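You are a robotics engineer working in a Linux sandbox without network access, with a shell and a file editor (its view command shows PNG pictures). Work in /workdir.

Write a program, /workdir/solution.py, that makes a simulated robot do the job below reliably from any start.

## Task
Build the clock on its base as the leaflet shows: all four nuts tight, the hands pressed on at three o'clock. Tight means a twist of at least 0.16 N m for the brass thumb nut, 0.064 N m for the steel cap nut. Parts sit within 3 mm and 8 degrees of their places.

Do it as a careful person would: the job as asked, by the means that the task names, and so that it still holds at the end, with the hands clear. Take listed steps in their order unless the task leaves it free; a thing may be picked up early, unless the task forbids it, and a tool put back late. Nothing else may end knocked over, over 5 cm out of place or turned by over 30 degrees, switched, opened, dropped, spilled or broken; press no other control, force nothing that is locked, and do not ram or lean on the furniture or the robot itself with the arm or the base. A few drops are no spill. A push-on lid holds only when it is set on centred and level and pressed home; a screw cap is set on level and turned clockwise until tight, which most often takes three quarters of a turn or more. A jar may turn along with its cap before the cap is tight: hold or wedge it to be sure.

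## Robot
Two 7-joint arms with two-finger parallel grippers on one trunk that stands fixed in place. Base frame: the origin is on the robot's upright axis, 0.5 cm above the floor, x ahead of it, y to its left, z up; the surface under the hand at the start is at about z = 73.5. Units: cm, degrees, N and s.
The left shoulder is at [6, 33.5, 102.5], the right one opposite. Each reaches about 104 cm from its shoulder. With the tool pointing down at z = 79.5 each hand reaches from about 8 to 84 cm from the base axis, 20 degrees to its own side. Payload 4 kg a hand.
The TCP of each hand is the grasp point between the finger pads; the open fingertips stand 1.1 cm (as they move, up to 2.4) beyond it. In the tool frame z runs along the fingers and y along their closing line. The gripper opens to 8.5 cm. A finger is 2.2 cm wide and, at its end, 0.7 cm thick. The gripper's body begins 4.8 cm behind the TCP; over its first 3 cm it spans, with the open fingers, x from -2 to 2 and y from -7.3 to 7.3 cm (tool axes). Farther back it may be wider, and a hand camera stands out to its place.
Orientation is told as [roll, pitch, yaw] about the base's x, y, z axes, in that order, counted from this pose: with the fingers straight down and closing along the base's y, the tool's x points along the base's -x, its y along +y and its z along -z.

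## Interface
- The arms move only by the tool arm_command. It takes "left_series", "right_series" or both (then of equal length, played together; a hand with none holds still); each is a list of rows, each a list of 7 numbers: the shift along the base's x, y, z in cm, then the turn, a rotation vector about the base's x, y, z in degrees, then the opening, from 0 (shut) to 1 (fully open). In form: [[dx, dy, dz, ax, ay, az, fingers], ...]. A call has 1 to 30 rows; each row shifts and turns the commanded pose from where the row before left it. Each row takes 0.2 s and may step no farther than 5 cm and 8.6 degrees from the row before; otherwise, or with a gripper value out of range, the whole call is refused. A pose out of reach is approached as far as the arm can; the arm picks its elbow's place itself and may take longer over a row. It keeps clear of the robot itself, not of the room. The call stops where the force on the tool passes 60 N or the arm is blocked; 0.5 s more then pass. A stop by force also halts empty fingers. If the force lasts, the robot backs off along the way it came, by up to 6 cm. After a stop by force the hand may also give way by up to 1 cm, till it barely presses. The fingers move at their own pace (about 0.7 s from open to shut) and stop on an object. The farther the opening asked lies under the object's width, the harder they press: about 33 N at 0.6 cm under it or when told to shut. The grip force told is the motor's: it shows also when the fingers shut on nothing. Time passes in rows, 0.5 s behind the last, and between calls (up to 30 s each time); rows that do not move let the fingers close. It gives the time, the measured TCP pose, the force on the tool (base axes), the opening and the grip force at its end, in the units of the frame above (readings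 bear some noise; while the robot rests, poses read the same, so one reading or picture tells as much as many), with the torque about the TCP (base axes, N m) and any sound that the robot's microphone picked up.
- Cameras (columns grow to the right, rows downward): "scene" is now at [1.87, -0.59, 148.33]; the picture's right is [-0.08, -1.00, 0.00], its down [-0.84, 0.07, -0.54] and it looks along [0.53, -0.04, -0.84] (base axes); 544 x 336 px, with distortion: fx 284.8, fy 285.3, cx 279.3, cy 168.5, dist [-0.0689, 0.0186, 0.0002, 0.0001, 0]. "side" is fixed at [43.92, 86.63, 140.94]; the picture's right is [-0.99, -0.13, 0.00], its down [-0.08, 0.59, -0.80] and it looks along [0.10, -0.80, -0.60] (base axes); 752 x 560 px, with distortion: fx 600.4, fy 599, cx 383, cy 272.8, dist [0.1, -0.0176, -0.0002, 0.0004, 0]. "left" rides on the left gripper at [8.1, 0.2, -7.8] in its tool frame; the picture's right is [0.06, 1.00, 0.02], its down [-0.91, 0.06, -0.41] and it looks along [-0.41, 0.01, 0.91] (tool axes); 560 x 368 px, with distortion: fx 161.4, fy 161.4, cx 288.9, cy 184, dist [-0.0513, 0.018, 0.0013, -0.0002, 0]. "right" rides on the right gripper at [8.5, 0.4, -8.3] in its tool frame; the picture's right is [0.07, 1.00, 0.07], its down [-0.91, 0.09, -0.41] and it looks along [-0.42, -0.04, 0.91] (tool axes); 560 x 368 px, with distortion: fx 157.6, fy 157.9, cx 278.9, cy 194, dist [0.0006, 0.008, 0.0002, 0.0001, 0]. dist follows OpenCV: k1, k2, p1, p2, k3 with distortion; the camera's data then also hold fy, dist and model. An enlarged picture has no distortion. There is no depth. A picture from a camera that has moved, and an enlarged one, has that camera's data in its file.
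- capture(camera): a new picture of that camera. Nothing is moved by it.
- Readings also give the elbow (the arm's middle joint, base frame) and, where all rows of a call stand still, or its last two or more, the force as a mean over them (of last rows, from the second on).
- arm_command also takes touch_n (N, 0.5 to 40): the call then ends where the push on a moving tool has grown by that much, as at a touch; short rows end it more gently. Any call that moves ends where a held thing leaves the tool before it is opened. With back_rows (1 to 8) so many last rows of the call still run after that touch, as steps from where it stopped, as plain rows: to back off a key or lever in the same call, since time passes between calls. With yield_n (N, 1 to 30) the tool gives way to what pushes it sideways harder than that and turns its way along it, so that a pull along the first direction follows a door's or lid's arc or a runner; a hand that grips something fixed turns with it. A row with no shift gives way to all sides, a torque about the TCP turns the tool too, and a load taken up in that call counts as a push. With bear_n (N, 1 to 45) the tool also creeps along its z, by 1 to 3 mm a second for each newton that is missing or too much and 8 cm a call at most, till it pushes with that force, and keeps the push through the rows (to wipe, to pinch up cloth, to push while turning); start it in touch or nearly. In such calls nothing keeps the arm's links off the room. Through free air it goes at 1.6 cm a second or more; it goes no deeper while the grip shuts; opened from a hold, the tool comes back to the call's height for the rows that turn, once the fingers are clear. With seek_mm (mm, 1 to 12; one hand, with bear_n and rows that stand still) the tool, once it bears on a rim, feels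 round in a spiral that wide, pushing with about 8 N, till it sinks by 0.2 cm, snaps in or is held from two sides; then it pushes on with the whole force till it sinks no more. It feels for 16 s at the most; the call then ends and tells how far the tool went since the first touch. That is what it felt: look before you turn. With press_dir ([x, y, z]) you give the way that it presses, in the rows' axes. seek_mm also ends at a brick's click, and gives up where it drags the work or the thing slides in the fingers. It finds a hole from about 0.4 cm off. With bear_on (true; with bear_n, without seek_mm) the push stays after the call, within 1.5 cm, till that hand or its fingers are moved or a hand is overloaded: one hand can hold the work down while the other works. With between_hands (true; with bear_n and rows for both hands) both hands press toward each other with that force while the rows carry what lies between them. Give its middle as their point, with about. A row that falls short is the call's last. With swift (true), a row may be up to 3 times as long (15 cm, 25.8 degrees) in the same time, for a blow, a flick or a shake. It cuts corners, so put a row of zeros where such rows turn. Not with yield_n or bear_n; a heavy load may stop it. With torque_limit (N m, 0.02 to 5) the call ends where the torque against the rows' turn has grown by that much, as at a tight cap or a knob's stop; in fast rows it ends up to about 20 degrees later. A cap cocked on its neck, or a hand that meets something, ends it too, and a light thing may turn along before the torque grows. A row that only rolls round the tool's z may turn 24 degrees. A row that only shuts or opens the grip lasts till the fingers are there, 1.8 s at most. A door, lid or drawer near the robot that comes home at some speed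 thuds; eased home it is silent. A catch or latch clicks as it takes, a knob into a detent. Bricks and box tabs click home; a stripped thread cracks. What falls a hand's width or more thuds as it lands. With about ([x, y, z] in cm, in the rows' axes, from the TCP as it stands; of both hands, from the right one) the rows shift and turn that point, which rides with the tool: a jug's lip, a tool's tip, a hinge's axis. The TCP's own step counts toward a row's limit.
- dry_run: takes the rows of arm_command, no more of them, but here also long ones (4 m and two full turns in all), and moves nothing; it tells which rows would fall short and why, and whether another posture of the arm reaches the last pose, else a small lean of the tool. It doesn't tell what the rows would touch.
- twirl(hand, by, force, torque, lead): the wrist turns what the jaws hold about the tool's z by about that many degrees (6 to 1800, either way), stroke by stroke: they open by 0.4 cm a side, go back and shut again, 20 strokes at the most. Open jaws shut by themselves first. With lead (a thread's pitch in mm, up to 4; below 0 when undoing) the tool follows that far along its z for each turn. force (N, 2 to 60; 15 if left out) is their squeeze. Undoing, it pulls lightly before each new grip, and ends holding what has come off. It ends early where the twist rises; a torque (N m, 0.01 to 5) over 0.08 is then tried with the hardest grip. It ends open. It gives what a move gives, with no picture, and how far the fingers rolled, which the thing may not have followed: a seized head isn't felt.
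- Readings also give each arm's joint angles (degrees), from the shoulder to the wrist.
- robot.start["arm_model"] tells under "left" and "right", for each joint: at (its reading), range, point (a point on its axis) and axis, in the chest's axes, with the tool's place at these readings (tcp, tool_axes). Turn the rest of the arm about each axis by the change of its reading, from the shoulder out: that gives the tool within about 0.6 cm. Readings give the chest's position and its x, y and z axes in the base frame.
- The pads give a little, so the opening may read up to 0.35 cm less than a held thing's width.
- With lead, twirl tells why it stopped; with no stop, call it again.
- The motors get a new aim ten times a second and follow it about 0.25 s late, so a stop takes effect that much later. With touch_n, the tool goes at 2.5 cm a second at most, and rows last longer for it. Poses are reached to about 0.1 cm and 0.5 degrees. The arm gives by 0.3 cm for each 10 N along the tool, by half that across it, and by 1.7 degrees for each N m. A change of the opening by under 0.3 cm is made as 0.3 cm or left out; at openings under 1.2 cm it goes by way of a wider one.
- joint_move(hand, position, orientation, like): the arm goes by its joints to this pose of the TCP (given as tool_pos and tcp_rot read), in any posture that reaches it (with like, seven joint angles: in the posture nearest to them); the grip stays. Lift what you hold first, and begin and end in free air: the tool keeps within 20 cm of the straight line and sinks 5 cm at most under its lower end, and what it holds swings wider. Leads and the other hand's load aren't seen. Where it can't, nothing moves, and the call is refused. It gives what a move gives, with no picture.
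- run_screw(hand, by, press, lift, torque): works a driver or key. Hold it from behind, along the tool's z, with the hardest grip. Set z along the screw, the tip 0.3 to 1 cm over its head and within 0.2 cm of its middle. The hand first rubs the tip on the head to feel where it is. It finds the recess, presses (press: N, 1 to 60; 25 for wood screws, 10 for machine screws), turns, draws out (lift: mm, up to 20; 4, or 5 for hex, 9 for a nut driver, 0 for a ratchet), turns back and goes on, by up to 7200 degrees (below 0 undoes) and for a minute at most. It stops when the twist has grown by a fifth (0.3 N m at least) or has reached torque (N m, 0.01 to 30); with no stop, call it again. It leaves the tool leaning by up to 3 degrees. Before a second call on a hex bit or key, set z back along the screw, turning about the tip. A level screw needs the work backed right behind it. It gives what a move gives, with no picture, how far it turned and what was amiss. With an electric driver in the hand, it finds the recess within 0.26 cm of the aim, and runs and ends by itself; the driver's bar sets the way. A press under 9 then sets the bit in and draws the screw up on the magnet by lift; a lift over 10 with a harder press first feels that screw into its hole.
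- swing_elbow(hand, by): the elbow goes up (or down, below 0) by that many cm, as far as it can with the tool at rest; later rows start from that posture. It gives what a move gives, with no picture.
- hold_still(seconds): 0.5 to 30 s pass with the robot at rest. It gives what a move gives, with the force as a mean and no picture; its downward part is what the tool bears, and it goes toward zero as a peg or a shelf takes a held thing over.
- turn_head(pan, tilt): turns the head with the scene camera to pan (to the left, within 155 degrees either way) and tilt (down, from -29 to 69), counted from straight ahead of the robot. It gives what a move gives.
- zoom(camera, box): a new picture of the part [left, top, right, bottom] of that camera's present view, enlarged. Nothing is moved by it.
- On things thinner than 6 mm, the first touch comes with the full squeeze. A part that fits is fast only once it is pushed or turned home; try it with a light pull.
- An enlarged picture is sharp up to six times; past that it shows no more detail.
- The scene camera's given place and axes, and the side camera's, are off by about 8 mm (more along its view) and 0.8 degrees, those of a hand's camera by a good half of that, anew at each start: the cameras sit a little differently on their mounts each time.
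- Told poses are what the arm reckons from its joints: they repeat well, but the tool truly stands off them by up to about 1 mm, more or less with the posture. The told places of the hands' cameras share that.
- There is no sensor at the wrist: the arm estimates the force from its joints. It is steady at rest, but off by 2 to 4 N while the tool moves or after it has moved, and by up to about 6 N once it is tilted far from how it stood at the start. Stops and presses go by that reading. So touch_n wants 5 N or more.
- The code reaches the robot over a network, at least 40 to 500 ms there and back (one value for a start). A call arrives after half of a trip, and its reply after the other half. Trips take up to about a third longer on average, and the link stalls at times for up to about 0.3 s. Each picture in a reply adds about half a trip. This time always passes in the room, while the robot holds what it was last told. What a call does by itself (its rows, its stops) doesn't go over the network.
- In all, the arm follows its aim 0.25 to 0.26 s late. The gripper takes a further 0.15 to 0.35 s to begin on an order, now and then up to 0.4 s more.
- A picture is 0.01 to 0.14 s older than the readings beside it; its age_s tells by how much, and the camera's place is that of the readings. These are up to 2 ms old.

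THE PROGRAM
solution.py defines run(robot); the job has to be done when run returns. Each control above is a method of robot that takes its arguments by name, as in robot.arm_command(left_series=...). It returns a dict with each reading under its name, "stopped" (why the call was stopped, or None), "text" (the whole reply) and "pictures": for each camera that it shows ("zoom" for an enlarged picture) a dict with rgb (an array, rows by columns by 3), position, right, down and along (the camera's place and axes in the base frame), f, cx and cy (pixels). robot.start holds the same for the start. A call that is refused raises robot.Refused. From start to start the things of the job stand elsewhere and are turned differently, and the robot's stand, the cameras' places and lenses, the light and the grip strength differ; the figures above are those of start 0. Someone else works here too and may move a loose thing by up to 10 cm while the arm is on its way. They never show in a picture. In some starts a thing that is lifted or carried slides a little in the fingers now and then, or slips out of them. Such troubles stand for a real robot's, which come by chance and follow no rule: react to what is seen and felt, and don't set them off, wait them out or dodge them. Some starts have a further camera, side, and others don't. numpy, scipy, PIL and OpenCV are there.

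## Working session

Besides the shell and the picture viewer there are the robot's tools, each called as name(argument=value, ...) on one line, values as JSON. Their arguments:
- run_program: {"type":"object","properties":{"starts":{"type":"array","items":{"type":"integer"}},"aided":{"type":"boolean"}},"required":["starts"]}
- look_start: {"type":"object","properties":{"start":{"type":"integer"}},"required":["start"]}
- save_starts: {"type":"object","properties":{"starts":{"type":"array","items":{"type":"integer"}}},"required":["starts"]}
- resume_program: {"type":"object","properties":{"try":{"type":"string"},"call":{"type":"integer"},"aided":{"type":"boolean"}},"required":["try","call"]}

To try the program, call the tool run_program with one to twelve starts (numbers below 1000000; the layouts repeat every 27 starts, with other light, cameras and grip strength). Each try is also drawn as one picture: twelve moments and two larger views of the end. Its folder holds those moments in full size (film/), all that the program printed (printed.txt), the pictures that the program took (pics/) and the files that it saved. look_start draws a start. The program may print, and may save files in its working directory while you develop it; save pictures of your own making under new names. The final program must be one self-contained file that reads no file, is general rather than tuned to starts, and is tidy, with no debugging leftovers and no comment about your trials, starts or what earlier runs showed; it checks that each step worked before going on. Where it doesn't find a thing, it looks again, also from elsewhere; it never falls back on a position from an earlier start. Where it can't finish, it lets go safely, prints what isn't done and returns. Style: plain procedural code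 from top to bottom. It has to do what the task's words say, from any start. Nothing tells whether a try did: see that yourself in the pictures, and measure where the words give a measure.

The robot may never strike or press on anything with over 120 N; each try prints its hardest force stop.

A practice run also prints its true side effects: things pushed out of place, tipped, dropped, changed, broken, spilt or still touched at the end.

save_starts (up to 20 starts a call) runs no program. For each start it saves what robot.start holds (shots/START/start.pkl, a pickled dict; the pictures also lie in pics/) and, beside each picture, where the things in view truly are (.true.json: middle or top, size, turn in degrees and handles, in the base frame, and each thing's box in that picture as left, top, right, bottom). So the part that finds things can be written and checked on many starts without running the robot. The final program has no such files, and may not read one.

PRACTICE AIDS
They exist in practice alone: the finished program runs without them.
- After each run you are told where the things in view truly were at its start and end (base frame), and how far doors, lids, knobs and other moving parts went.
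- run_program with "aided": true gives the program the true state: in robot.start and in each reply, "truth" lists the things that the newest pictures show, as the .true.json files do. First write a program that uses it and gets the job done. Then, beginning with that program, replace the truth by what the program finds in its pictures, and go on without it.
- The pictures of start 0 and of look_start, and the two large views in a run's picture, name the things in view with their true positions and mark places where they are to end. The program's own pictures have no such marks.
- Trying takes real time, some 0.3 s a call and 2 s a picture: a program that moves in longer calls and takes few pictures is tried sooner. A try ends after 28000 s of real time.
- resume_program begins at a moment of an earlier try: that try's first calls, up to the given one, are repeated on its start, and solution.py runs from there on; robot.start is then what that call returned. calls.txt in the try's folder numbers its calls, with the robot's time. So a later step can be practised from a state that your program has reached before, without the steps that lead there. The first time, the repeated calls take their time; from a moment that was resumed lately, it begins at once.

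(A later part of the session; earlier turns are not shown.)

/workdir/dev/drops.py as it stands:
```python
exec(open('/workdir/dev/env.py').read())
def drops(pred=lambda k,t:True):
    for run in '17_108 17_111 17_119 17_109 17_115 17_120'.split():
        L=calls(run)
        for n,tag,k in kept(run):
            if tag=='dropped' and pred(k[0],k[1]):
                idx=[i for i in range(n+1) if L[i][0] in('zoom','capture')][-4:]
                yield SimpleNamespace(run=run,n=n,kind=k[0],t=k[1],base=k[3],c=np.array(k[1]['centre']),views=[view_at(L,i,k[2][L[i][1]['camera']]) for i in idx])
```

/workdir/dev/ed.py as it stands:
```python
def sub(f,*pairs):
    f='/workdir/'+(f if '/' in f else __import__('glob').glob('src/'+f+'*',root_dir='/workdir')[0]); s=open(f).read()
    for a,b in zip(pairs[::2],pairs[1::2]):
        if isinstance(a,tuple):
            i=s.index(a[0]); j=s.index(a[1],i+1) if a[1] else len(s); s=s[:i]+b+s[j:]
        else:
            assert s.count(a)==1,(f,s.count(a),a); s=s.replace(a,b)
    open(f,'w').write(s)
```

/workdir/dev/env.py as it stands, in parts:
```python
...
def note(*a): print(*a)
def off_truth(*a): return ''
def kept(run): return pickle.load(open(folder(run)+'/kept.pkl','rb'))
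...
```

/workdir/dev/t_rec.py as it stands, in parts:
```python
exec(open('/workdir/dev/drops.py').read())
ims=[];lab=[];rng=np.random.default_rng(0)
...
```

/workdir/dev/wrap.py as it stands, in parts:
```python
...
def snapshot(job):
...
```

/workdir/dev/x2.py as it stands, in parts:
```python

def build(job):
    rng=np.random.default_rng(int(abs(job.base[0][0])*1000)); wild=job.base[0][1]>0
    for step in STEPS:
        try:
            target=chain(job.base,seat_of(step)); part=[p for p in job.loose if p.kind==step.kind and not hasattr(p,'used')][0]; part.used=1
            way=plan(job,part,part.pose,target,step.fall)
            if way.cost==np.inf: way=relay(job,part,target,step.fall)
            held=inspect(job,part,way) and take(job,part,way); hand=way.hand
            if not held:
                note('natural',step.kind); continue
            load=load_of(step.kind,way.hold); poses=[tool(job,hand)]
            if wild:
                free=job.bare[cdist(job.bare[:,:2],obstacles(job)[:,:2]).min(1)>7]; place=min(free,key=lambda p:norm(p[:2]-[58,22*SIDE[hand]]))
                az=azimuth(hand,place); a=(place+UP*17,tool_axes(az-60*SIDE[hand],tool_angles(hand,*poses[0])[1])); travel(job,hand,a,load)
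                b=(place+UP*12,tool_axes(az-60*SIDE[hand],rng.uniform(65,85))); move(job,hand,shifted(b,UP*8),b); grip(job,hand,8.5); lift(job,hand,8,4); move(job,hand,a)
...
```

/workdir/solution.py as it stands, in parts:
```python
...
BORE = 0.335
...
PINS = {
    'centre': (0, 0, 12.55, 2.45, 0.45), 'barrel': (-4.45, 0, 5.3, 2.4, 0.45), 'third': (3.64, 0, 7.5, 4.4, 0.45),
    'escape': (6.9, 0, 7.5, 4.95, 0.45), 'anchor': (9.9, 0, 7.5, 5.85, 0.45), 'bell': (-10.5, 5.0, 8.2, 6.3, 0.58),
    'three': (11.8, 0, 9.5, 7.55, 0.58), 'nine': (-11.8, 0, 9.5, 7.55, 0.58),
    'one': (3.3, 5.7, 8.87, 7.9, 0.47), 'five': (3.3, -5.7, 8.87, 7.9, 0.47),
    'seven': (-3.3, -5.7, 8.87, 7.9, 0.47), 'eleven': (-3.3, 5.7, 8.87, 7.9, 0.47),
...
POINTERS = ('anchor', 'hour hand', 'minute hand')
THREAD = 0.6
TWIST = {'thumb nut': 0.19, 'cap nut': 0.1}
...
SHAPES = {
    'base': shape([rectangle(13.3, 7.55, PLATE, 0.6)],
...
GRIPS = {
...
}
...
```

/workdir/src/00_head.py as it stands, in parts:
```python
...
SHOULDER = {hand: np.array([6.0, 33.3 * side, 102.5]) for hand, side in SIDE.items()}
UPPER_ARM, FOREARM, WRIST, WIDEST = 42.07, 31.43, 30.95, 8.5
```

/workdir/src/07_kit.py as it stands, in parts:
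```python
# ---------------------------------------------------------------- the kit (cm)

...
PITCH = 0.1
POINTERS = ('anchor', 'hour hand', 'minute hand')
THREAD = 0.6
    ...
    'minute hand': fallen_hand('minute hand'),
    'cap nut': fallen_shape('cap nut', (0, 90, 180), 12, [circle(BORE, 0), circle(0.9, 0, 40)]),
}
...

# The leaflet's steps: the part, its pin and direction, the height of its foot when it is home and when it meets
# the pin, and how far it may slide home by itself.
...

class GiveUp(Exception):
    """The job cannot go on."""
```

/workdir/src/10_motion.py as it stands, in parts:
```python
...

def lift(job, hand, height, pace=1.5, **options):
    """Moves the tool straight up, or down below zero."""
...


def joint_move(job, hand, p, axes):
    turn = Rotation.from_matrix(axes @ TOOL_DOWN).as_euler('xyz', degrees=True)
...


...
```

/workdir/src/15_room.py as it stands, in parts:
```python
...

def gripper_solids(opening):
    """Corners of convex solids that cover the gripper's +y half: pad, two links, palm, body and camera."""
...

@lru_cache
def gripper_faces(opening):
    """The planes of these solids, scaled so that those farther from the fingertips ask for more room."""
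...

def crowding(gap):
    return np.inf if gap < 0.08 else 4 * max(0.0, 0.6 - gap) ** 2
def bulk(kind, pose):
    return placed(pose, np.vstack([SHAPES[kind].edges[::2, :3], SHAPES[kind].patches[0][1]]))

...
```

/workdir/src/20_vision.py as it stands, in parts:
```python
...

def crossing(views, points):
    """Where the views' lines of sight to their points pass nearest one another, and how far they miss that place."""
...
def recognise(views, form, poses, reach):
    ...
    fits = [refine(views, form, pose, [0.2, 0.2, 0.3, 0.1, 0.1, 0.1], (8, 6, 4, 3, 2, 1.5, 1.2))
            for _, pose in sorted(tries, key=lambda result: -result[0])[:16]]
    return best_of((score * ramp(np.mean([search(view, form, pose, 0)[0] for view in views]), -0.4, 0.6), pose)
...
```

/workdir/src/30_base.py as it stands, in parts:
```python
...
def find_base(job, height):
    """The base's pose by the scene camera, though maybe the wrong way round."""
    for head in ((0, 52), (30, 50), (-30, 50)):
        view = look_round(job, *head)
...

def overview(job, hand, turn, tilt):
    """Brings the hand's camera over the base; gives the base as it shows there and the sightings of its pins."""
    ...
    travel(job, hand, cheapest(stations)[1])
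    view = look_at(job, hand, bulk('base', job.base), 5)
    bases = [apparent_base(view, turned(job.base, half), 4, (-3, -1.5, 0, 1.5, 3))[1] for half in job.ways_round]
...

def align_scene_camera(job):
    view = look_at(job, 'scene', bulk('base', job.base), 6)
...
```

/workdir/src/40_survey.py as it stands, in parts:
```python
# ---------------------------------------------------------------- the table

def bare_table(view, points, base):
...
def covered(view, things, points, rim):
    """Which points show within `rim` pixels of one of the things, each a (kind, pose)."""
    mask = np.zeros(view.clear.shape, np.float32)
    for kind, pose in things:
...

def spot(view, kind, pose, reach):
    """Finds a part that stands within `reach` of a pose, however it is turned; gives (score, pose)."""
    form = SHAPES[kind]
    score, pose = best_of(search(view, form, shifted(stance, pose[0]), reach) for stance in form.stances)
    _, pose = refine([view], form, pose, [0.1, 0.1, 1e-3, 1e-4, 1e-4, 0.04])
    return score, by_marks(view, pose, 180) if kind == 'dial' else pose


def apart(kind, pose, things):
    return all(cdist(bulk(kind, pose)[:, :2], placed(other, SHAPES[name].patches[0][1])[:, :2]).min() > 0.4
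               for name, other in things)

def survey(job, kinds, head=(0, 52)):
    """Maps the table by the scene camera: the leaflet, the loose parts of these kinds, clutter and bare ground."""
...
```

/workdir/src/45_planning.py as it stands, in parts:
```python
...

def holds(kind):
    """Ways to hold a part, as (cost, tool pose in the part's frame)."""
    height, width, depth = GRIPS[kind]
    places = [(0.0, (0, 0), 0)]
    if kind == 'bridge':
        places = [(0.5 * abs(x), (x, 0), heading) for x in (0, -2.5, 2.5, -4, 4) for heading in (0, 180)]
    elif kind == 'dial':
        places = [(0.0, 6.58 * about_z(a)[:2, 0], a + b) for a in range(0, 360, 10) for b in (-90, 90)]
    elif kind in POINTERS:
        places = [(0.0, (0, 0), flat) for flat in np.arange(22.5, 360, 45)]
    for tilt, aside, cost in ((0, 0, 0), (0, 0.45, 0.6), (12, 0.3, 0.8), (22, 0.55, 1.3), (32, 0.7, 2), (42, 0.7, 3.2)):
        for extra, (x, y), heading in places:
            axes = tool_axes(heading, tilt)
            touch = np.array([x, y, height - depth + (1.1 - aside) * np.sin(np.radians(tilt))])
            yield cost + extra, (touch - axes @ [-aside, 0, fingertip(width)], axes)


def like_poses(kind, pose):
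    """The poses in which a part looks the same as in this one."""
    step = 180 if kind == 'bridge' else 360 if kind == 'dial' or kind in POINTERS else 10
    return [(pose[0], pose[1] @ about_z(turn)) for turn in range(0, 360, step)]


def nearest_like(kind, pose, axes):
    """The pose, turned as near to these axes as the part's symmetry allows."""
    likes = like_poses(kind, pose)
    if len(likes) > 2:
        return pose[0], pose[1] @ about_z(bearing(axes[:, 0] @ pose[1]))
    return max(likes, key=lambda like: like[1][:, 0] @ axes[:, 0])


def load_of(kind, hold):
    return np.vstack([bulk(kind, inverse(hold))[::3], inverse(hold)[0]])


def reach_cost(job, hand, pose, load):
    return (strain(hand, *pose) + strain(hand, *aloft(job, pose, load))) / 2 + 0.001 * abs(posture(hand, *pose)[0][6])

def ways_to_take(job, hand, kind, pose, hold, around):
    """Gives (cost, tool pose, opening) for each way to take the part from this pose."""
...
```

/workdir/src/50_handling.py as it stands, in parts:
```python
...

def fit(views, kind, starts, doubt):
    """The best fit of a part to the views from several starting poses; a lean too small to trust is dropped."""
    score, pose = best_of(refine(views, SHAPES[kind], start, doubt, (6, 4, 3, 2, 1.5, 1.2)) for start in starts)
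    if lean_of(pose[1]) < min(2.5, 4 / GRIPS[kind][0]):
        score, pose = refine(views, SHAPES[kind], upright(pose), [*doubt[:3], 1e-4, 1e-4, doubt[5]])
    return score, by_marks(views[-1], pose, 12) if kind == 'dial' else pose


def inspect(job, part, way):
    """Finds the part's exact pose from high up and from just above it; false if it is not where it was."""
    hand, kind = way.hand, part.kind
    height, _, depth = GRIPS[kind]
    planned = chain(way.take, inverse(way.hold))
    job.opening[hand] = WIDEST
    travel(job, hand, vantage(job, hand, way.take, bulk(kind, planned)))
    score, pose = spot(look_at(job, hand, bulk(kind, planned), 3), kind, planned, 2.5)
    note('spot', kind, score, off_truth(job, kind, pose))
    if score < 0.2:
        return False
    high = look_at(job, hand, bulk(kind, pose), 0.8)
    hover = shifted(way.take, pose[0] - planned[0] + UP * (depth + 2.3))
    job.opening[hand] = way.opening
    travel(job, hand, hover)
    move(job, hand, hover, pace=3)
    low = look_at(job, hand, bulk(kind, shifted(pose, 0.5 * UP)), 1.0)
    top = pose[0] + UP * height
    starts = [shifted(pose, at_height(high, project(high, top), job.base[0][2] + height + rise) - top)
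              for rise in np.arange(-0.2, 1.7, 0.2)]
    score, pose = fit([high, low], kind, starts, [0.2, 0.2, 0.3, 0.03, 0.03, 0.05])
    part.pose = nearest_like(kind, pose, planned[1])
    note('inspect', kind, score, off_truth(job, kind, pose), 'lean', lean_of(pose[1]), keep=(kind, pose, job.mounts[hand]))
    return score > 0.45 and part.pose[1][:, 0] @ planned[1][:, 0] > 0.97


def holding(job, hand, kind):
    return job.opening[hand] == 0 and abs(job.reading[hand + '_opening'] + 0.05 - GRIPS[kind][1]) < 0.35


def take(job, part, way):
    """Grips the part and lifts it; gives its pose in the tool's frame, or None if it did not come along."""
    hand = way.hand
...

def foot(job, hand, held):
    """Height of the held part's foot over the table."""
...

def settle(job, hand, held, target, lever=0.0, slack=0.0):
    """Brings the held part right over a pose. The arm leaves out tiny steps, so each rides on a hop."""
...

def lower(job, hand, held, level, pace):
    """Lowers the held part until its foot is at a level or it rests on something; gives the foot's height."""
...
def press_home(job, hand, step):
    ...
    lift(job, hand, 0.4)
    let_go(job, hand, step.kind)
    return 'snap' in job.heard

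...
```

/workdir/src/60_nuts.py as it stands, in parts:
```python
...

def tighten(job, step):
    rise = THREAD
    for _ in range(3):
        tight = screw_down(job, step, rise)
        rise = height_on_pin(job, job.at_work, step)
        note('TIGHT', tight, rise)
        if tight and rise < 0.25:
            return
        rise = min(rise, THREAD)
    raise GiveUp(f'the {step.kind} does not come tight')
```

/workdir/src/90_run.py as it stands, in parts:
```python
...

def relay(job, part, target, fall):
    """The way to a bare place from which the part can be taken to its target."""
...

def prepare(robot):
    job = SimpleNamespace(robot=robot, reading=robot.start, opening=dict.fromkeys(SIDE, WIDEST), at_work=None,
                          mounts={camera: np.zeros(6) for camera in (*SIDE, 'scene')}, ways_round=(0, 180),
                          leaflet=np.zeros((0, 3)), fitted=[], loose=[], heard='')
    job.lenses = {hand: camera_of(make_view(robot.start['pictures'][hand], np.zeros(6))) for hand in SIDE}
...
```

```bash
cd /workdir && cat > /tmp/e.py <<'E'
import sys; sys.path.insert(0,'/workdir/dev')
from ed import sub
sub('07',"[circle(BORE, 0), circle(0.9, 0, 40)]),","""[circle(BORE, 0), circle(0.85, 0.03, 40)]
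                            + [line((x, y, 0.1), (x, y, 1), 3) for x, y, *_ in circle(0.9, 0, 20)]),""",
"# The leaflet's steps:","""# The point by which a fallen part is gripped in order to right it, and its width there.
SIDE_GRIPS = {
    'barrel': ((0, 0, 0.17), 7.3), 'centre wheel': ((0, 0, 2.45), 5.65), 'third wheel': ((0, 0, 1.1), 4.85),
    'escape wheel': ((0, 0, 1.06), 3.45), 'anchor': ((0.7, 0, 0.15), 4.68), 'bell': ((0, 0, 0.5), 4.8),
    'thumb nut': ((0, 0, 0.55), 2.2), 'hour wheel': ((0, 0, 0.15), 3.25), 'hour hand': ((0, 0, 0.62), 1.45),
    'minute hand': ((0, 0, 0.62), 1.45), 'cap nut': ((0, 0, 0.6), 1.8),
}

# The leaflet's steps:""",
"POINTERS = ('anchor', 'hour hand', 'minute hand')","HANDS = ('hour hand', 'minute hand')\nPOINTERS = ('anchor', *HANDS)",
"class GiveUp",'''def form_of(kind, pose):
    return SHAPES[kind] if lean_of(pose[1]) < 15 else FALLEN[kind]


def middle_of(kind, pose):
    return placed(pose, FALLEN[kind].edges[:, :3].mean(0))


class GiveUp''')
sub('10',("def lift(","def joint_move"),'''def shift_by(job, hand, shift, pace=1.5, **options):
    count = int(norm(shift) / pace) + 1
    return send(job, hand, [[*(shift / count), 0, 0, 0]] * count + [STILL], **options)


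''')
sub('15',("@lru_cache","def crowding"),'''CAUTION = (1, 2, 2, 2, 4, 4)


@lru_cache
def gripper_faces(opening):
    """The planes of these solids, scaled so that those farther from the fingertips ask for more room."""
    return [np.unique(ConvexHull(corners).equations.round(4), axis=0) / scale
            for corners, scale in zip(gripper_solids(opening), CAUTION)]


def room(points, pose, opening):
    """How far the gripper at this pose keeps from the points."""
    local = placed(inverse(pose), points)
    local[:, 1] = abs(local[:, 1])
    local = local[(local[:, 1] < 10) & (abs(local[:, 0] - 2.5) < 12)]
    return min((faces[:, :3] @ local.T + faces[:, 3:]).max(0).min(initial=1.0) for faces in gripper_faces(opening))


def headroom(pose, opening, level):
    """How far the gripper at this pose keeps above a level."""
    slope = pose[1][2] * [1, 0, 1] - abs(pose[1][2]) * [0, 1, 0]
    return min(((corners @ slope).min() + pose[0][2] - level) / scale
               for corners, scale in zip(gripper_solids(opening), CAUTION))


''',"def gripper_solids","@lru_cache\ndef gripper_solids",
"""    return placed(pose, np.vstack([SHAPES[kind].edges[::2, :3], SHAPES[kind].patches[0][1]]))""",
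"""    form = FALLEN.get(kind, SHAPES[kind])
    return placed(pose, np.vstack([form.edges[::2, :3], form.patches[0][1]]))""")
sub('30',("def overview","    view = look_at(job, hand, bulk('base'"),'''def lookout(job, hand, point, turn, tilt, offset=(0, 0)):
    """(cost, tool pose) for looking down at a point of the table from about this far beyond it and to its left."""
    ahead, stations = azimuth(hand, point), []
    for lean, out in product(range(0, 50, 5), range(-36, 16, 2)):
        axes = tool_axes(ahead - turn * SIDE[hand], lean)
        eye = point + about_z(ahead) @ [offset[0] + out, offset[1], 0]
        pose = np.append((eye - axes @ job.brackets[hand][0])[:2], job.base[0][2] + 21 - lean / 25), axes
        cost = strain(hand, *pose) + 9 * crowding(room(job.leaflet, pose, WIDEST))
        view = lens(job, hand, pose)
        askance = max(0.0, norm(project(view, point) - view.middle) / view.focal[0] - 0.6)
        stations.append((cost + 0.3 * abs(out) + 0.1 * abs(tilt - lean) + 9 * askance, pose))
    return cheapest(stations)


def overview(job, hand, turn, tilt):
    """Brings the hand's camera over the base; gives the sightings of its pins once its way round is known."""
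    travel(job, hand, lookout(job, hand, job.base[0], turn, tilt)[1])
''',"def align_scene_camera",'''def follow_base(job):
    """Finds the base again by the scene camera, in case it has been moved."""
    view = look_at(job, 'scene', bulk('base', job.base), 12)
    score, pose = best_of(apparent_base(view, (place, job.base[1]), 5, range(-30, 31, 3))
                          for place in grid(job.base[0], 8, 8, 8).reshape(-1, 3))
    note('follow', score, pose[0] - job.base[0])
    if score > 0.4 and norm(bulk('base', upright(pose)) - bulk('base', job.base), axis=1).max() > 0.7:
        job.base = at_height(view, project(view, pose[0]), job.base[0][2]), upright(pose)[1]


def align_scene_camera''')
sub('40',"np.zeros(view.clear.shape, np.float32)","np.zeros(view.size[::-1], np.float32)",
("def spot(","def apart"),'''def spot(view, kind, pose, reach):
    """Finds a part within `reach` of a pose, however it is turned if it stands upright; gives (score, pose)."""
    form = form_of(kind, pose)
    poses = [shifted(stance, pose[0]) for stance in form.stances] if lean_of(pose[1]) < 1 else [pose]
    score, pose = best_of(search(view, form, start, reach) for start in poses)
    _, pose = refine([view], form, pose, [0.1, 0.1, 1e-3, 1e-4, 1e-4, 0.04])
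    return score, by_marks(view, pose, 180) if kind == 'dial' else pose


''',("def survey(",None),'''def survey(job, kinds, head=HEADS[0], missing=None):
    """Maps the table by the scene camera: the leaflet, the upright parts of these kinds, clutter and bare ground.

    Gives (score, pose) for whatever else looks like the missing kind, however it lies."""
    park(job)
    view = look_round(job, *head)
    if missing:
        follow_base(job)
    points = grid(job.base[0], 45, 85, 0.5)
    bare, within = bare_table(view, points, job.base)
    coarse = points[::16, ::16][within[::16, ::16]]
    fixed, found = [('base', job.base)], []
    score, pose = best_of(scan(view, SHAPES['leaflet'], coarse, 5))
    if score > 0.3:
        fixed.append(('leaflet', pose))
        job.leaflet = placed(pose, np.vstack([leaflet_border(inset) for inset in np.arange(0, 14, 2)])[:, :3])
    results = {kind: scan(view, SHAPES[kind], coarse + 1.2 * UP * (kind == 'bridge'), 5)
               for kind in ('bridge', 'dial') if kind in (*kinds, missing)}
    for kind in set(results) - {missing}:
        score, pose = best_of(result for result in results[kind] if not covered(view, fixed, [result[1][0]], 0))
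        if score > 0.25:
            found.append((kind, spot(look_at(job, 'scene', bulk(kind, pose), 2), kind, pose, 1.5)[1]))
    busy = cv2.dilate(cv2.erode(np.uint8(within), np.ones((7, 7))) & ~bare, np.ones((5, 5))) > 0
    cells = points[::6, ::6][busy[::6, ::6]]
    cells = cells[~covered(view, fixed + [thing for thing in found if thing[0] == 'bridge'], cells + UP, 0)]
    small = [kind for kind in SMALL_PARTS if kind in (*kinds, missing)]
    for close, group in close_ups(job, 'scene', cells, 4) if small else ():
        for kind in small:
            form = FALLEN[kind] if kind == missing else SHAPES[kind]
            results[kind] = results.get(kind, []) + scan(close, form, cells[group], 1.8)
    for kind in small:
        for score, pose in ranked(results.get(kind, []), 0.28):
            wanted = sum(name == kind for name, _ in found) < kinds.count(kind)
            if wanted and apart(kind, pose, found) and not covered(view, fixed, [pose[0] + UP], 0):
                found.append((kind, pose))
                note('survey', kind, round(score, 2), pose[0], off_truth(job, kind, pose))
    job.loose = [SimpleNamespace(kind=kind, pose=pose, examined=False) for kind, pose in found]
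    job.clutter = points[within & ~bare & ~covered(view, fixed + found, points, 3)] + UP
    job.bare = points[::6, ::6][cv2.distanceTransform(np.uint8(bare), cv2.DIST_L2, 3)[::6, ::6] > 7]
    return [(score * (1 if apart(missing, pose, found) else 0.5), pose) for score, pose in results.get(missing, [])]


def views_round(job, points, rim):
    """Views of the points from three sides, by the hand that gets there best."""
    stations = {hand: [lookout(job, hand, points.mean(0), 0, 15, offset) for offset in ((2, 13), (-14, 0), (2, -13))]
                for hand in SIDE}
    hand = min(SIDE, key=lambda side: sum(cost for cost, _ in stations[side]) + (side != job.at_work))
    job.opening[hand], views = WIDEST, []
    for _, pose in stations[hand]:
        travel(job, hand, pose)
        views.append(look_at(job, hand, points, rim))
    return views


def examine(job, kind, pose):
    """Has a close look near a pose for a loose part, however it lies; gives (score, pose)."""
    form, middle = FALLEN[kind], middle_of(kind, pose)
    views = views_round(job, bulk(kind, pose), 3.5)
    poses = [shifted(stance, np.append((middle - middle_of(kind, stance))[:2], job.base[0][2] + 0.4))
             for stance in form.stances]
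    score, pose = recognise(views, form, poses, 3)
    pose = upright(pose) if lean_of(pose[1]) < (1.2 if kind in ('bridge', 'dial') else 3) else pose
    pose = by_marks(views[0], pose, 180) if kind == 'dial' else pose
    gap = bulk(kind, pose)[:, 2].min() - job.base[0][2]
    fitted = any(norm(chain(job.base, seat)[0] - pose[0]) < 1 for name, seat in job.fitted if name == kind)
    note('examine', kind, score, 'lean', lean_of(pose[1]), 'gap', gap, pose[0], off_truth(job, kind, pose), keep=(kind, pose, dict(job.mounts)))
    return score * (gap > -0.7 and not fitted), shifted(pose, -UP * min(gap, 0))


def enter(job, kind, pose):
    """Adds an examined part to the map."""
    job.loose.append(SimpleNamespace(kind=kind, pose=pose, examined=True))
    job.clutter = job.clutter[~covered(lens(job, 'scene'), [(kind, pose)], job.clutter - UP, 3)]


def sweep(job, kind):
    """Looks by the hands' cameras on and beside the base, where the scene camera's view is poor."""
    results = []
    for place in placed(job.base, [(x, y, 1) for x, y in ((-10, 7), (10, 7), (10, -7), (-10, -7))]):
        hand = min(SIDE, key=lambda side: lookout(job, side, place, 0, 15)[0] + (side != job.at_work))
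        job.opening[hand] = WIDEST
        travel(job, hand, lookout(job, hand, place, 0, 15)[1])
        cells = placed((place, job.base[1]), grid(0, 9, 6, 3).reshape(-1, 3))
        results += scan(look_at(job, hand, cells, 4), FALLEN[kind], cells, 1.8)
    return results


def search_for(job, kind):
    """Maps the table anew, and examines what may be parts of this kind until they are found."""
    kinds = [step.kind for step in STEPS[len(job.fitted):]]
    for head in (HEADS[0], None, *HEADS):
        hints = survey(job, [other for other in kinds if other != kind], head, kind) if head else sweep(job, kind)
        tried, seen = [], []
        for _, pose in ranked(hints, 0.2):
            if sum(score > 0.5 for score, _ in seen) == kinds.count(kind) or len(tried) == kinds.count(kind) + 3:
                break
            if all(norm(middle_of(kind, pose) - place) > 2.5 for place in tried):
                tried.append(middle_of(kind, pose))
                seen.append(examine(job, kind, pose))
        for _, pose in ranked(seen, 0.33)[:kinds.count(kind)]:
            if all(norm(pose[0] - part.pose[0]) > 1 for part in job.loose):
                enter(job, kind, pose)
        if any(part.kind == kind for part in job.loose):
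            return
    raise GiveUp(f'the {kind} is not to be found')


''',"# ---------------------------------------------------------------- the table\n","# ---------------------------------------------------------------- the table\n")
sub('30',"for head in ((0, 52), (30, 50), (-30, 50)):","for head in HEADS:")
sub('00',"UPPER_ARM, FOREARM","HEADS = ((0, 52), (30, 50), (-30, 50))\nUPPER_ARM, FOREARM")
sub('20',"def crossing(",'''def ranked(results, least=0.0):
    return sorted((result for result in results if result[0] >= least), key=lambda result: -result[0])


def crossing(''',"sorted(tries, key=lambda result: -result[0])[:16]","ranked(tries)[:16]")
sub('45',("def holds(","def like_poses"),'''def holds(kind):
    """Ways to hold a part from above, as (cost, tool pose in the part's frame)."""
    height, width, depth = GRIPS[kind]
    places = [(0.0, (0, 0, 0), 0)]
    if kind == 'bridge':
        places = [(0.5 * abs(x) + 3 * z, (x, 0, z), heading)
                  for z in (0, 0.4) for x in (0, -2.5, 2.5, -4, 4) for heading in (0, 180)]
    elif kind == 'dial':
        places = [(0.0, 6.58 * about_z(a)[:, 0], a + b) for a in range(0, 360, 10) for b in (-90, 90)]
    elif kind in POINTERS:
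        places = [(0.0, (0, 0, 0), flat) for flat in np.arange(22.5, 360, 45)]
    for tilt, aside, cost in ((0, 0, 0), (0, 0.45, 0.6), (12, 0.3, 0.8), (22, 0.55, 1.3), (32, 0.7, 2), (42, 0.7, 3.2)):
        for extra, place, heading in places:
            axes = tool_axes(heading, tilt)
            touch = place + UP * (height - depth + (1.1 - aside) * np.sin(np.radians(tilt)))
            yield cost + extra, (touch - axes @ [-aside, 0, fingertip(width)], axes)


def side_holds(kind):
    """Ways to hold a fallen part, across its axis or along it, as (cost, tool pose in the part's frame, width)."""
    point, width = SIDE_GRIPS[kind]
    height = GRIPS[kind][0]
    headings = range(0, 360, 90 if kind in HANDS else 180 if kind in POINTERS else 360)
    frames = [(point, about_z(heading), width) for heading in headings]
    if kind in (*HANDS, *TWIST):
        frames += [(UP * height / 2, rodrigues([side * np.pi / 2, 0, 0]), height) for side in (1, -1)]
    for (point, frame, width), tilt in product(frames, range(-170, 181, 10)):
        axes = frame @ tool_axes(0, tilt)
        for aside, bite, cost in ((0, 1.1, 0), (0.3, 0.6, 0.3), (0.8, 0.5, 1), (0.8, 0.33, 2)):
            for side in (1, -1) if aside else (1,):
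                hold = point - axes @ [side * aside, 0, fingertip(width) - bite], axes
                if room(bulk(kind, (np.zeros(3), LEVEL)), hold, width + 0.9) > 0.08:
                    yield 1 + cost, hold, width


''',("def ways_to_take(",None),'''def cramp(job, around, pose, opening):
    """The cost of having the gripper at this pose, for its nearness to the table and the things on it."""
    cost = crowding(headroom(pose, opening, job.base[0][2]) + 0.02)
    if cost == np.inf:
        return cost
    return max(cost / 2, crowding(room(around, pose, opening))) + min(2.0, crowding(room(job.clutter, pose, opening)))


def ways_to_take(job, hand, kind, pose, hold, width, around):
    """Gives (cost, tool pose, opening) for each way to take the part from this pose."""
    load = load_of(kind, hold)
    for at in (chain(like, hold) for like in like_poses(kind, pose)):
        cost = reach_cost(job, hand, at, load) + 3 * abs(at[1][2, 1]) if at[1][2, 2] < -0.4 else np.inf
        for extra, play in ((0, 1.4), (0.5, 0.6)) if cost < np.inf else ():
            opening = min(width + play, WIDEST)
            yield cost + extra + cramp(job, around, at, opening), at, opening


def ways_to_put(job, hand, kind, pose, hold, around, fall):
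    """Gives (cost, tool pose, drop) for each way to put the part there, letting go up to `fall` cm early."""
    load = load_of(kind, hold)
    for at in (chain(like, hold) for like in like_poses(kind, pose)):
        cost = reach_cost(job, hand, at, load)
        for drop in (0, 0.7, 1.4, 2.1) if cost < np.inf else ():
            if drop <= fall:
                yield cost + drop + crowding(room(around, shifted(at, UP * drop), GRIPS[kind][1] + 0.5)), at, drop


def cheapest(ways):
    return min(ways, key=lambda way: way[0], default=(np.inf, None, None))


def plan(job, part, source, step):
    """The best way for one hand to bring a part from a pose to its pin."""
    kind, width = part.kind, GRIPS[part.kind][1]
    around, target = obstacles(job, part), chain(job.base, seat_of(step))
    best = SimpleNamespace(cost=np.inf, part=part)
    for cost, hold in holds(kind) if lean_of(source[1]) < 70 else ():
        for hand in SIDE if cost < best.cost else ():
            put_cost, put, drop = cheapest(ways_to_put(job, hand, kind, target, hold, around, step.fall))
            if cost + put_cost < best.cost:
                take_cost, take, opening = cheapest(ways_to_take(job, hand, kind, source, hold, width, around))
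                if cost + put_cost + take_cost < best.cost:
                    best = SimpleNamespace(cost=cost + put_cost + take_cost, part=part, hand=hand, hold=hold,
                                           width=width, take=take, opening=opening, put=put, drop=drop, rest=None)
    return best


def rests(kind, hold, width):
    """Gives (cost, tilt, height) for each tool pose at which the held part meets the table; upright is cheapest."""
    points = bulk(kind, inverse(hold))
    for tilt in range(-44, 65, 2):
        axes = tool_axes(0, tilt)
        heights = points @ axes[2]
        cost = (lean_of(axes @ hold[1].T) / 25) ** 2 + 2 * (heights.mean() - heights.min())
        yield cost + crowding(headroom((-UP * heights.min(), axes), width, 0) + 0.02) / 2, tilt, -heights.min()


def ways_to_set_down(job, part, hand, hold, width):
    """Tool poses that leave the part on bare ground and as upright as can be, the best first."""
    around, load = obstacles(job, part), load_of(part.kind, hold)
    extent = cdist(load, inverse(hold)[0][None]).max()
    space = cdist(job.bare[:, :2], np.vstack([around[::3], job.clutter[::3]])[:, :2]).min(1) - extent
    awkward = (0.1 * abs(norm((job.bare - SHOULDER[hand])[:, :2], axis=1) - 48) + 0.04 * abs(job.bare[:, 1])
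               - 0.4 * np.minimum(space, 6) + 50 * np.maximum(1.5 - space, 0))
    ways = []
    for (cost, tilt, height), k in product(sorted(rests(part.kind, hold, width))[:7:3], np.argsort(awkward)[:40:4]):
        for heading in range(-150, 151, 30) if cost < np.inf else ():
            axes = tool_axes(azimuth(hand, job.bare[k]) + heading, tilt)
            at = job.bare[k] + UP * height - axes @ inverse(hold)[0] * [1, 1, 0], axes
            effort = cost + awkward[k] + reach_cost(job, hand, at, load)
            if effort < np.inf:
                ways.append((effort + cramp(job, around, at, min(width + 1, WIDEST)), at))
    return sorted((way for way in ways if way[0] < np.inf), key=lambda way: way[0])


def relay(job, part, step):
    """A way to move the part to bare ground so that it is then upright, or nearer to that, and within reach."""
    kind, around, takes = part.kind, obstacles(job, part), []
    options = [(*option, GRIPS[kind][1]) for option in holds(kind)]
    options += list(side_holds(kind)) if lean_of(part.pose[1]) > 25 and kind in SIDE_GRIPS else []
    for (cost, hold, width), hand in product(options, SIDE):
        take_cost, take, opening = cheapest(ways_to_take(job, hand, kind, part.pose, hold, width, around))
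        if take_cost < np.inf:
            takes.append(SimpleNamespace(cost=cost + take_cost + min(rests(kind, hold, width))[0], part=part,
                                         hand=hand, hold=hold, width=width, take=take, opening=opening, put=None))
    for way in sorted(takes, key=lambda way: way.cost)[:12]:
        for _, way.rest in ways_to_set_down(job, part, way.hand, way.hold, way.width)[:60:3]:
            after = chain(way.rest, inverse(way.hold))
            if lean_of(part.pose[1]) > 15 or plan(job, part, upright(after), step).cost < np.inf:
                return way
    raise GiveUp(f'the {kind} cannot be gripped where it lies')


''')
sub('50',("def fit(","# ------"),'''def fit(views, kind, starts, doubt):
    """The best fit of a part to the views from several starting poses; a lean too small to trust is dropped."""
    form = form_of(kind, starts[0])
    score, pose = best_of(refine(views, form, start, doubt, (6, 4, 3, 2, 1.5, 1.2)) for start in starts)
    if lean_of(pose[1]) < (1.2 if kind in ('bridge', 'dial') else min(2.5, 4 / GRIPS[kind][0])):
        score, pose = refine(views, form, upright(pose), [*doubt[:3], 1e-4, 1e-4, doubt[5]])
    return score, by_marks(views[-1], pose, 12) if kind == 'dial' else pose


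def backed_off(pose, by):
    return shifted(pose, -pose[1][:, 2] * by)


def inspect(job, way):
    """Finds the part's exact pose from high up and from just above it; false if it is not where it was."""
    hand, part, kind = way.hand, way.part, way.part.kind
    planned = chain(way.take, inverse(way.hold))
    job.opening[hand] = WIDEST
    travel(job, hand, vantage(job, hand, way.take, bulk(kind, planned)))
    score, pose = spot(look_at(job, hand, bulk(kind, planned), 3), kind, planned, 2.5)
    note('spot', kind, score, off_truth(job, kind, pose))
    if score < 0.2 or lean_of(planned[1]) > 15 and norm(pose[0] - planned[0]) > 1:
        return False
    high = look_at(job, hand, bulk(kind, pose), 0.8)
    hover = backed_off(shifted(way.take, pose[0] - planned[0]), GRIPS[kind][2] + 2.5)
    job.opening[hand] = way.opening
    travel(job, hand, hover)
    move(job, hand, hover, pace=3)
    low = look_at(job, hand, bulk(kind, shifted(pose, 0.5 * UP)), 1.0)
    top = placed(pose, form_of(kind, pose).edges[:, :3].mean(0))
    rises = np.arange(-0.2, 0.3, 0.1) if part.examined else job.base[0][2] - pose[0][2] + np.arange(-0.2, 1.7, 0.2)
    starts = [shifted(pose, at_height(high, project(high, top), top[2] + rise) - top) for rise in rises]
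    score, pose = fit([high, low], kind, starts, [0.2, 0.2, 0.3, 0.03, 0.03, 0.05])
    part.pose = nearest_like(kind, pose, planned[1])
    note('inspect', kind, score, off_truth(job, kind, pose), 'lean', lean_of(pose[1]), keep=(kind, pose, job.mounts[hand]))
    confirms = part.examined and norm(pose[0] - planned[0]) < 0.4
    return score > (0.33 if confirms else 0.5) and part.pose[1][:, 0] @ planned[1][:, 0] > 0.97


def holding(job, way):
    return job.opening[way.hand] == 0 and abs(job.reading[way.hand + '_opening'] + 0.05 - way.width) < 0.35


def in_hand(job, way):
    """Looks at the part between the fingers and corrects its pose in the tool's frame; tells whether it is there."""
    kind, now = way.part.kind, tool(job, way.hand)
    if not holding(job, way):
        return False
    pose = chain(now, way.held)
    view = look_at(job, way.hand, bulk(kind, pose), 0.8)
    ahead = np.cross(UP, now[1][:, 1])
    doubt = [0.1, 0.1, 1e-3, 0.02, 0.02, 1e-3 if kind == 'anchor' else 0.02]
    score, seen = fit([view], kind, [shifted(pose, ahead * by) for by in np.arange(-0.6, 0.7, 0.15)], doubt)
    note('in hand', kind, score, (seen[0] - pose[0]) @ np.column_stack([ahead, now[1][:, 1], UP]), 'lean', lean_of(seen[1]), off_truth(job, kind, seen), job.reading[way.hand + '_opening'], keep=(kind, pose, job.mounts[way.hand], seen))
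    if score > 0.3 and lean_of(pose[1]) < 15:
        way.held = chain(inverse(now), nearest_like(kind, seen, pose[1]))
    return score > 0.25


def take(job, way):
    """Grips the part and lifts it; tells whether it came along."""
    hand, at = way.hand, chain(way.part.pose, way.hold)
    move(job, hand, backed_off(at, GRIPS[way.part.kind][2] + 0.8))
    blocked = shift_by(job, hand, at[0] - tool(job, hand)[0], pace=0.4, touch_n=11)
    miss = (at[0] - tool(job, hand)[0]) @ at[1]
    way.held = shifted(inverse(way.hold), miss * [1, 0, 1])
    if not blocked or norm(miss) < 0.2:
        grip(job, hand, 0)
    note('take', way.part.kind, miss, job.reading[hand + '_opening'], bool(blocked))
    if not holding(job, way):
        grip(job, hand, way.opening)
    shift_by(job, hand, 3 * UP, pace=0.75)
    return in_hand(job, way) if way.put else holding(job, way)


def let_go(job, hand, kind, width):
    grip(job, hand, width + 0.5)
    shift_by(job, hand, UP * (GRIPS[kind][2] + 2.5), pace=1.0)


def lower(job, hand, level, pace):
    """Lowers the tool to a level, or until what it holds rests on something; gives how far it is still above."""
    stalls = 0
    while stalls < 2:
        above = tool(job, hand)[0][2] - level
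        if above < 0.05 or not shift_by(job, hand, -above * UP, pace=pace, touch_n=8):
            break
        stalls += (above - tool(job, hand)[0][2] + level < 0.1) * (1 + (job.reading[hand + '_force'][2] > 3))
    return tool(job, hand)[0][2] - level


def set_down(job, way):
    """Leaves the held part on bare ground, or else where it was taken; gives its pose there."""
    hand, kind = way.hand, way.part.kind
    rest = way.rest or cheapest(ways_to_set_down(job, way.part, hand, way.hold, way.width))[1] or way.take
    travel(job, hand, rest, load_of(kind, way.hold))
    move(job, hand, shifted(rest, 1.2 * UP), pace=3)
    lower(job, hand, rest[0][2] - 0.05, 0.3)
    pose = chain(tool(job, hand), way.held)
    note('set down', tool_angles(hand, *rest), tool(job, hand)[0] - rest[0], 'lean', lean_of(pose[1]), job.reading[hand + '_opening'])
    let_go(job, hand, kind, way.width + 0.5)
    return pose


''',("def foot(","def settle"),"",("def lower(job, hand, held",None),'''def thread_on(job, way, target, gate):
    """Brings the held part over its pin, whose tip is `gate` above the target, and onto it."""
    hand, tip = way.hand, shifted(target, UP * gate)
    for attempt in range(4):
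        move(job, hand, chain(shifted(tip, 0.3 * UP), inverse(way.held)), pace=1.5)
        if not in_hand(job, way):
            return False
        settle(job, hand, way.held, shifted(tip, 0.3 * UP), {'bridge': 11.8, 'dial': 6.6}.get(way.part.kind, 0))
        level = chain(tip, inverse(way.held))[0][2] - 0.55
        if lower(job, hand, level, 0.15) > 0.25 and attempt:
            send(job, hand, [STILL] * 3, bear_n=8, seek_mm=3.5, press_dir=[0, 0, -1])
        depth = level + 0.55 - tool(job, hand)[0][2]
        note('gate', attempt, -depth, job.reading[hand + '_force'])
        if depth > 0.3:
            return True
        way.held = shifted(way.held, tool(job, hand)[1][2] * np.clip(depth + 0.05, -0.4, 0))
        shift_by(job, hand, 0.4 * UP)
    return False


def set_on(job, step, way):
    """Threads the held part on its pin and lowers it; tells whether it went on."""
    hand, kind = way.hand, step.kind
    if not locate_base(job, hand, way.put, kind, way.held) or not in_hand(job, way):
        return False
    target = nearest_like(kind, chain(job.base, seat_of(step)), chain(way.put, way.held)[1])
    move(job, hand, aloft(job, chain(target, inverse(way.held)), load_of(kind, inverse(way.held))))
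    tips = [PINS['centre'][2]] * (kind == 'bridge') + [step.entry]
    if not all(thread_on(job, way, target, tip - step.home) for tip in tips):
        return False
    above = lower(job, hand, chain(target, inverse(way.held))[0][2] + (way.drop or -0.1), 0.4)
    note('lowered', above, way.drop, job.reading[hand + '_force'], job.reading[hand + '_opening'])
    return True


def seen_on_pin(views, step, seat):
    """The pose in which the views show the part on its pin, or None."""
    form = SHAPES[step.kind]
    poses = [shifted(turned(seat, turn), UP * rise) for rise in np.arange(0, step.entry - step.home + 0.1, 0.2)
             for turn in (range(-24, 25, 3) if step.kind in POINTERS else [0])]
    starts = ranked((np.mean([search(view, form, pose, 0.1)[0] for view in views]), pose) for pose in poses)
    score, pose = fit(views, step.kind, [pose for _, pose in starts[:12]], [0.05, 0.05, 0.2, 0.02, 0.02, 0.05])
    pose = nearest_like(step.kind, pose, seat[1])
    note('seated', step.kind, len(views), score, pose[0] - seat[0], bearing(pose[1][:, 0] @ seat[1]), 'true', off_truth(None, step.kind, seat))
    return pose if score > 0.3 and norm((pose[0] - seat[0])[:2]) < 0.5 else None


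def check_seat(job, step, rise=0.0):
    """Looks at the part on its pin; gives its pose, if seen, and whether it points right and is `rise` above home."""
    hand, seat = job.at_work, chain(job.base, seat_of(step))
    points = bulk(step.kind, shifted(seat, 0.3 * UP))
    views = [look_at(job, hand, points, 1)]
    move(job, hand, aloft(job, tool(job, hand)))
    job.opening[hand] = WIDEST
    travel(job, hand, vantage(job, hand, tool(job, hand), points))
    for second_look in (False, True):
        views += views_round(job, points, 1.5) if second_look else [look_at(job, hand, points, 1)]
        pose = seen_on_pin(views, step, seat)
        if pose and pose[0][2] - seat[0][2] < rise + 0.27 and abs(bearing(pose[1][:, 0] @ seat[1])) < 4.5:
            return pose, True
    return pose, False


def press_home(job, step, way):
    """Presses a clock hand down by its hub, with the fingertips astride the arbor, until it snaps on."""
    hand, axes = way.hand, way.put[1]
    hub = shifted(chain(job.base, seat_of(step)), UP * (GRIPS[step.kind][0] + 0.45))
    held = np.array([-min(1.1, tool_angles(hand, *way.put)[1] / 8), 0, fingertip(0.7)]), axes.T @ hub[1]
    job.opening[hand] = 2.0
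    travel(job, hand, chain(hub, inverse(held)))
    move(job, hand, chain(hub, inverse(held)), pace=1.0)
    settle(job, hand, held, hub)
    grip(job, hand, 0.7)
    for force in (12, 22, 32, 40):
        if 'snap' not in job.heard and job.reading[hand + '_opening'] < 1.1:
            shift_by(job, hand, -UP * (0.6 + 0.04 * force), pace=0.15, touch_n=force)
            note('press', force, chain(tool(job, hand), held)[0] - hub[0] + 0.45 * UP, job.heard, job.reading[hand + '_opening'], job.reading[hand + '_force'])
    shift_by(job, hand, 1.2 * UP)
    let_go(job, hand, step.kind, 1.5)


''')
sub('60',"    let_go(job, hand, step.kind)\n","    let_go(job, hand, step.kind, GRIPS[step.kind][1] + 0.3)\n",("def tighten",None),'''def tighten(job, step):
    rise = THREAD
    for _ in range(3):
        tight = screw_down(job, step, rise)
        pose, home = check_seat(job, step)
        note('TIGHT', tight, home)
        if tight and home:
            return
        rise = np.clip(pose[0][2] - job.base[0][2] - step.home, 0, THREAD) if pose else 0
    raise GiveUp(f'the {step.kind} does not come tight')


''')
sub('90',("def relay","def prepare"),'''def choose(job, step):
    """The way to take a part for this step to its pin, or else to a better place."""
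    if all(part.kind != step.kind for part in job.loose):
        search_for(job, step.kind)
    ways = [plan(job, part, part.pose, step) for part in job.loose if part.kind == step.kind]
    way = min(ways, key=lambda way: way.cost)
    return way if way.cost < np.inf else relay(job, way.part, step)


def bring(job, step):
    """One attempt to fetch a part and leave it on its pin; tells whether it sits there as it should."""
    job.way = way = choose(job, step)
    note('==', step.kind, step.pin, 'direct' if way.put else 'RELAY', way.hand, way.cost, tool_angles(way.hand, *way.take), tool_angles(way.hand, *(way.put or way.rest))[:2], way.width, way.opening)
    job.heard = ''
    arrived = inspect(job, way) and take(job, way) and way.put and set_on(job, step, way)
    job.loose = [part for part in job.loose if part is not way.part]
    pose, sits = None, False
    if arrived:
        let_go(job, way.hand, step.kind, way.width)
        pose, sits = check_seat(job, step, THREAD + 0.1 if step.kind in TWIST else 0.3 * (step.kind in HANDS))
    elif laden(job):
        score, pose = examine(job, step.kind, set_down(job, way))
        pose = pose if score > 0.33 else None
    if pose is None:
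        note('LOST', step.kind)
        search_for(job, step.kind)
    elif not sits:
        enter(job, step.kind, pose)
    return sits


def laden(job):
    return job.at_work and job.opening[job.at_work] == 0 and job.reading[job.at_work + '_opening'] > 0.1


def press_on(job, step):
    for _ in range(3):
        if 'snap' not in job.heard:
            press_home(job, step, job.way)
    if 'snap' not in job.heard or not check_seat(job, step)[1]:
        raise GiveUp(f'the {step.kind} is not pressed home')


''',"leaflet=np.zeros((0, 3)), fitted=[], loose=[], heard='')","leaflet=np.zeros((0, 3)), fitted=[], loose=[], way=None, heard='')",
("def build","def run"),'''def build(job):
    for step in STEPS[len(job.fitted):]:
        note('state', len(job.fitted), keep=snapshot(job))
        if not any(bring(job, step) for _ in range(10)):
            raise GiveUp(f'the {step.kind} could not be set on its pin')
        if step.kind in TWIST:
            tighten(job, step)
        if step.kind in HANDS:
            press_on(job, step)
        job.fitted.append((step.kind, seat_of(step)))
    park(job)


''')
E
python3 /tmp/e.py && dev/mk.sh && python3 dev/t_rec.py cap && cat > dev/t_relay.py <<'E'
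exec(open('/workdir/dev/env.py').read())
rng=np.random.default_rng(int(sys.argv[1]))
for kind in SIDE_GRIPS:
    if len(sys.argv)>2 and sys.argv[2] not in kind: continue
    for lean in sorted({round(lean_of(a)) for _,a in FALLEN[kind].stances}-{0,14,20,25}):
        out=[]
        for run in ('16_81','16_82','16_92'):
            i=[s.kind for s in STEPS].index(kind); job=SimpleNamespace(**pickle.loads([k for k in kept(run) if k[1]=='state'][i][2]))
            part=[p for p in job.loose if p.kind==kind][0]; S=[s for s in FALLEN[kind].stances if round(lean_of(s[1]))==lean]
            part.pose=shifted(S[rng.integers(len(S))],np.r_[part.pose[0][:2],job.base[0][2]]); t=time.time()
            way=plan(job,part,part.pose,STEPS[i])
            if way.cost<np.inf: out.append('direct %.1f'%way.cost); continue
            try:
                w=relay(job,part,STEPS[i]); out.append('c%.0f take %d/%d put %d lean %d w%.1f %ds'%(w.cost,*tool_angles(w.hand,*w.take)[1:],tool_angles(w.hand,*w.rest)[1],lean_of(w.rest[1]@w.hold[1].T),w.width,time.time()-t))
            except GiveUp: out.append('NONE at %s'%part.pose[0][:2].round())
        print(kind,lean,' | '.join(out))
E
python3 dev/t_relay.py 0
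```

```text
[escape 0 0.68 0.64] 108 cap nut scene 0.51 90 score 0.13 lean 92 86 [-1.8 -4.1 -0.3] 1
[cap nu 180 0.63 0.49] [escape 0 0.68 0.66] [cap nu 0 0.62 0.61] [escape 37 0.65 0.61] 109 cap nut scene 0.53 0 score 0.34 lean 1 0 [-0.   0.  -0.1] 1
[escape 37 0.58 0.63] [escape 0 0.68 0.66] barrel 180 c18 take -40/0 put 64 lean 75 w7.3 3s | c18 take -40/0 put 63 lean 75 w7.3 2s | c18 take -40/0 put 64 lean 75 w7.3 1s
centre wheel 46 direct 1.5 | direct 1.7 | direct 1.4
centre wheel 148 c9 take -38/0 put 64 lean 45 w5.7 2s | c9 take -38/0 put 63 lean 45 w5.7 2s | c11 take -28/0 put 64 lean 55 w5.7 2s
third wheel 29 direct 2.4 | direct 1.2 | direct 1.9
third wheel 143 c10 take -33/7 put 64 lean 45 w4.8 1s | c9 take -43/0 put 64 lean 36 w4.8 2s | c15 take -13/0 put 64 lean 66 w4.8 1s
escape wheel 37 direct 0.1 | direct 2.5 | direct 1.4
escape wheel 135 c8 take -34/0 put 57 lean 42 w3.5 2s | c11 take -15/-7 put 64 lean 55 w3.5 1s | c10 take -35/0 put 57 lean 42 w3.5 1s
anchor 90 c5 take 0/0 put 54 lean 36 w4.7 1s | c6 take 20/0 put -43 lean 26 w4.7 0s | NONE at [92. 20.]
anchor 127 c10 take -17/0 put 64 lean 45 w4.7 0s | NONE at [85. 21.] | c20 take 32/0 put 63 lean 96 w4.7 0s
anchor 180 c16 take -30/0 put 64 lean 86 w4.7 1s | c17 take -40/0 put 57 lean 81 w4.7 0s | c26 take 60/0 put -10 lean 109 w4.7 0s
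bell 110 c5 take -40/0 put 64 lean 5 w4.8 2s | c5 take -40/0 put 64 lean 5 w4.8 3s | c5 take -30/0 put 58 lean 22 w4.8 3s
bell 180 c16 take -40/0 put 64 lean 75 w4.8 2s | c16 take -40/0 put 64 lean 75 w4.8 3s | c16 take -40/0 put 64 lean 75 w4.8 5s
thumb nut 90 c5 take -10/0 put 58 lean 22 w2.2 11s | c5 take -10/0 put 64 lean 15 w2.2 9s | c7 take -10/0 put 64 lean 15 w2.2 7s
hour wheel 125 c8 take -35/0 put 58 lean 32 w3.2 2s | c9 take -25/0 put 64 lean 36 w3.2 2s | c9 take -35/0 put 58 lean 32 w3.2 2s
hour wheel 180 c14 take -40/0 put 64 lean 75 w3.2 2s | c16 take -40/0 put 64 lean 75 w3.2 2s | c15 take -40/0 put 63 lean 75 w3.2 2s
hour hand 90 c5 take 0/0 put 64 lean 25 w1.4 0s | c5 take 0/0 put 63 lean 25 w1.4 0s | c5 take 0/0 put 64 lean 25 w1.4 0s
hour hand 180 NONE at [ 64. -50.] | NONE at [ 57. -30.] | NONE at [ 61. -47.]
minute hand 90 c5 take 0/0 put 64 lean 25 w1.4 0s | NONE at [ 87. -26.] | c5 take 0/0 put 63 lean 25 w1.4 0s
minute hand 180 NONE at [ 37. -42.] | NONE at [ 87. -26.] | NONE at [ 48. -45.]
cap nut 90 c5 take -10/0 put 64 lean 15 w1.8 6s | c6 take 0/0 put 64 lean 25 w1.8 10s | c5 take -10/0 put 63 lean 15 w1.8 8s
cap nut 180 c23 take 60/0 put -15 lean 104 w1.8 2s | c23 take 60/0 put -15 lean 104 w1.8 1s | c24 take -10/0 put 63 lean 106 w1.8 2s
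```

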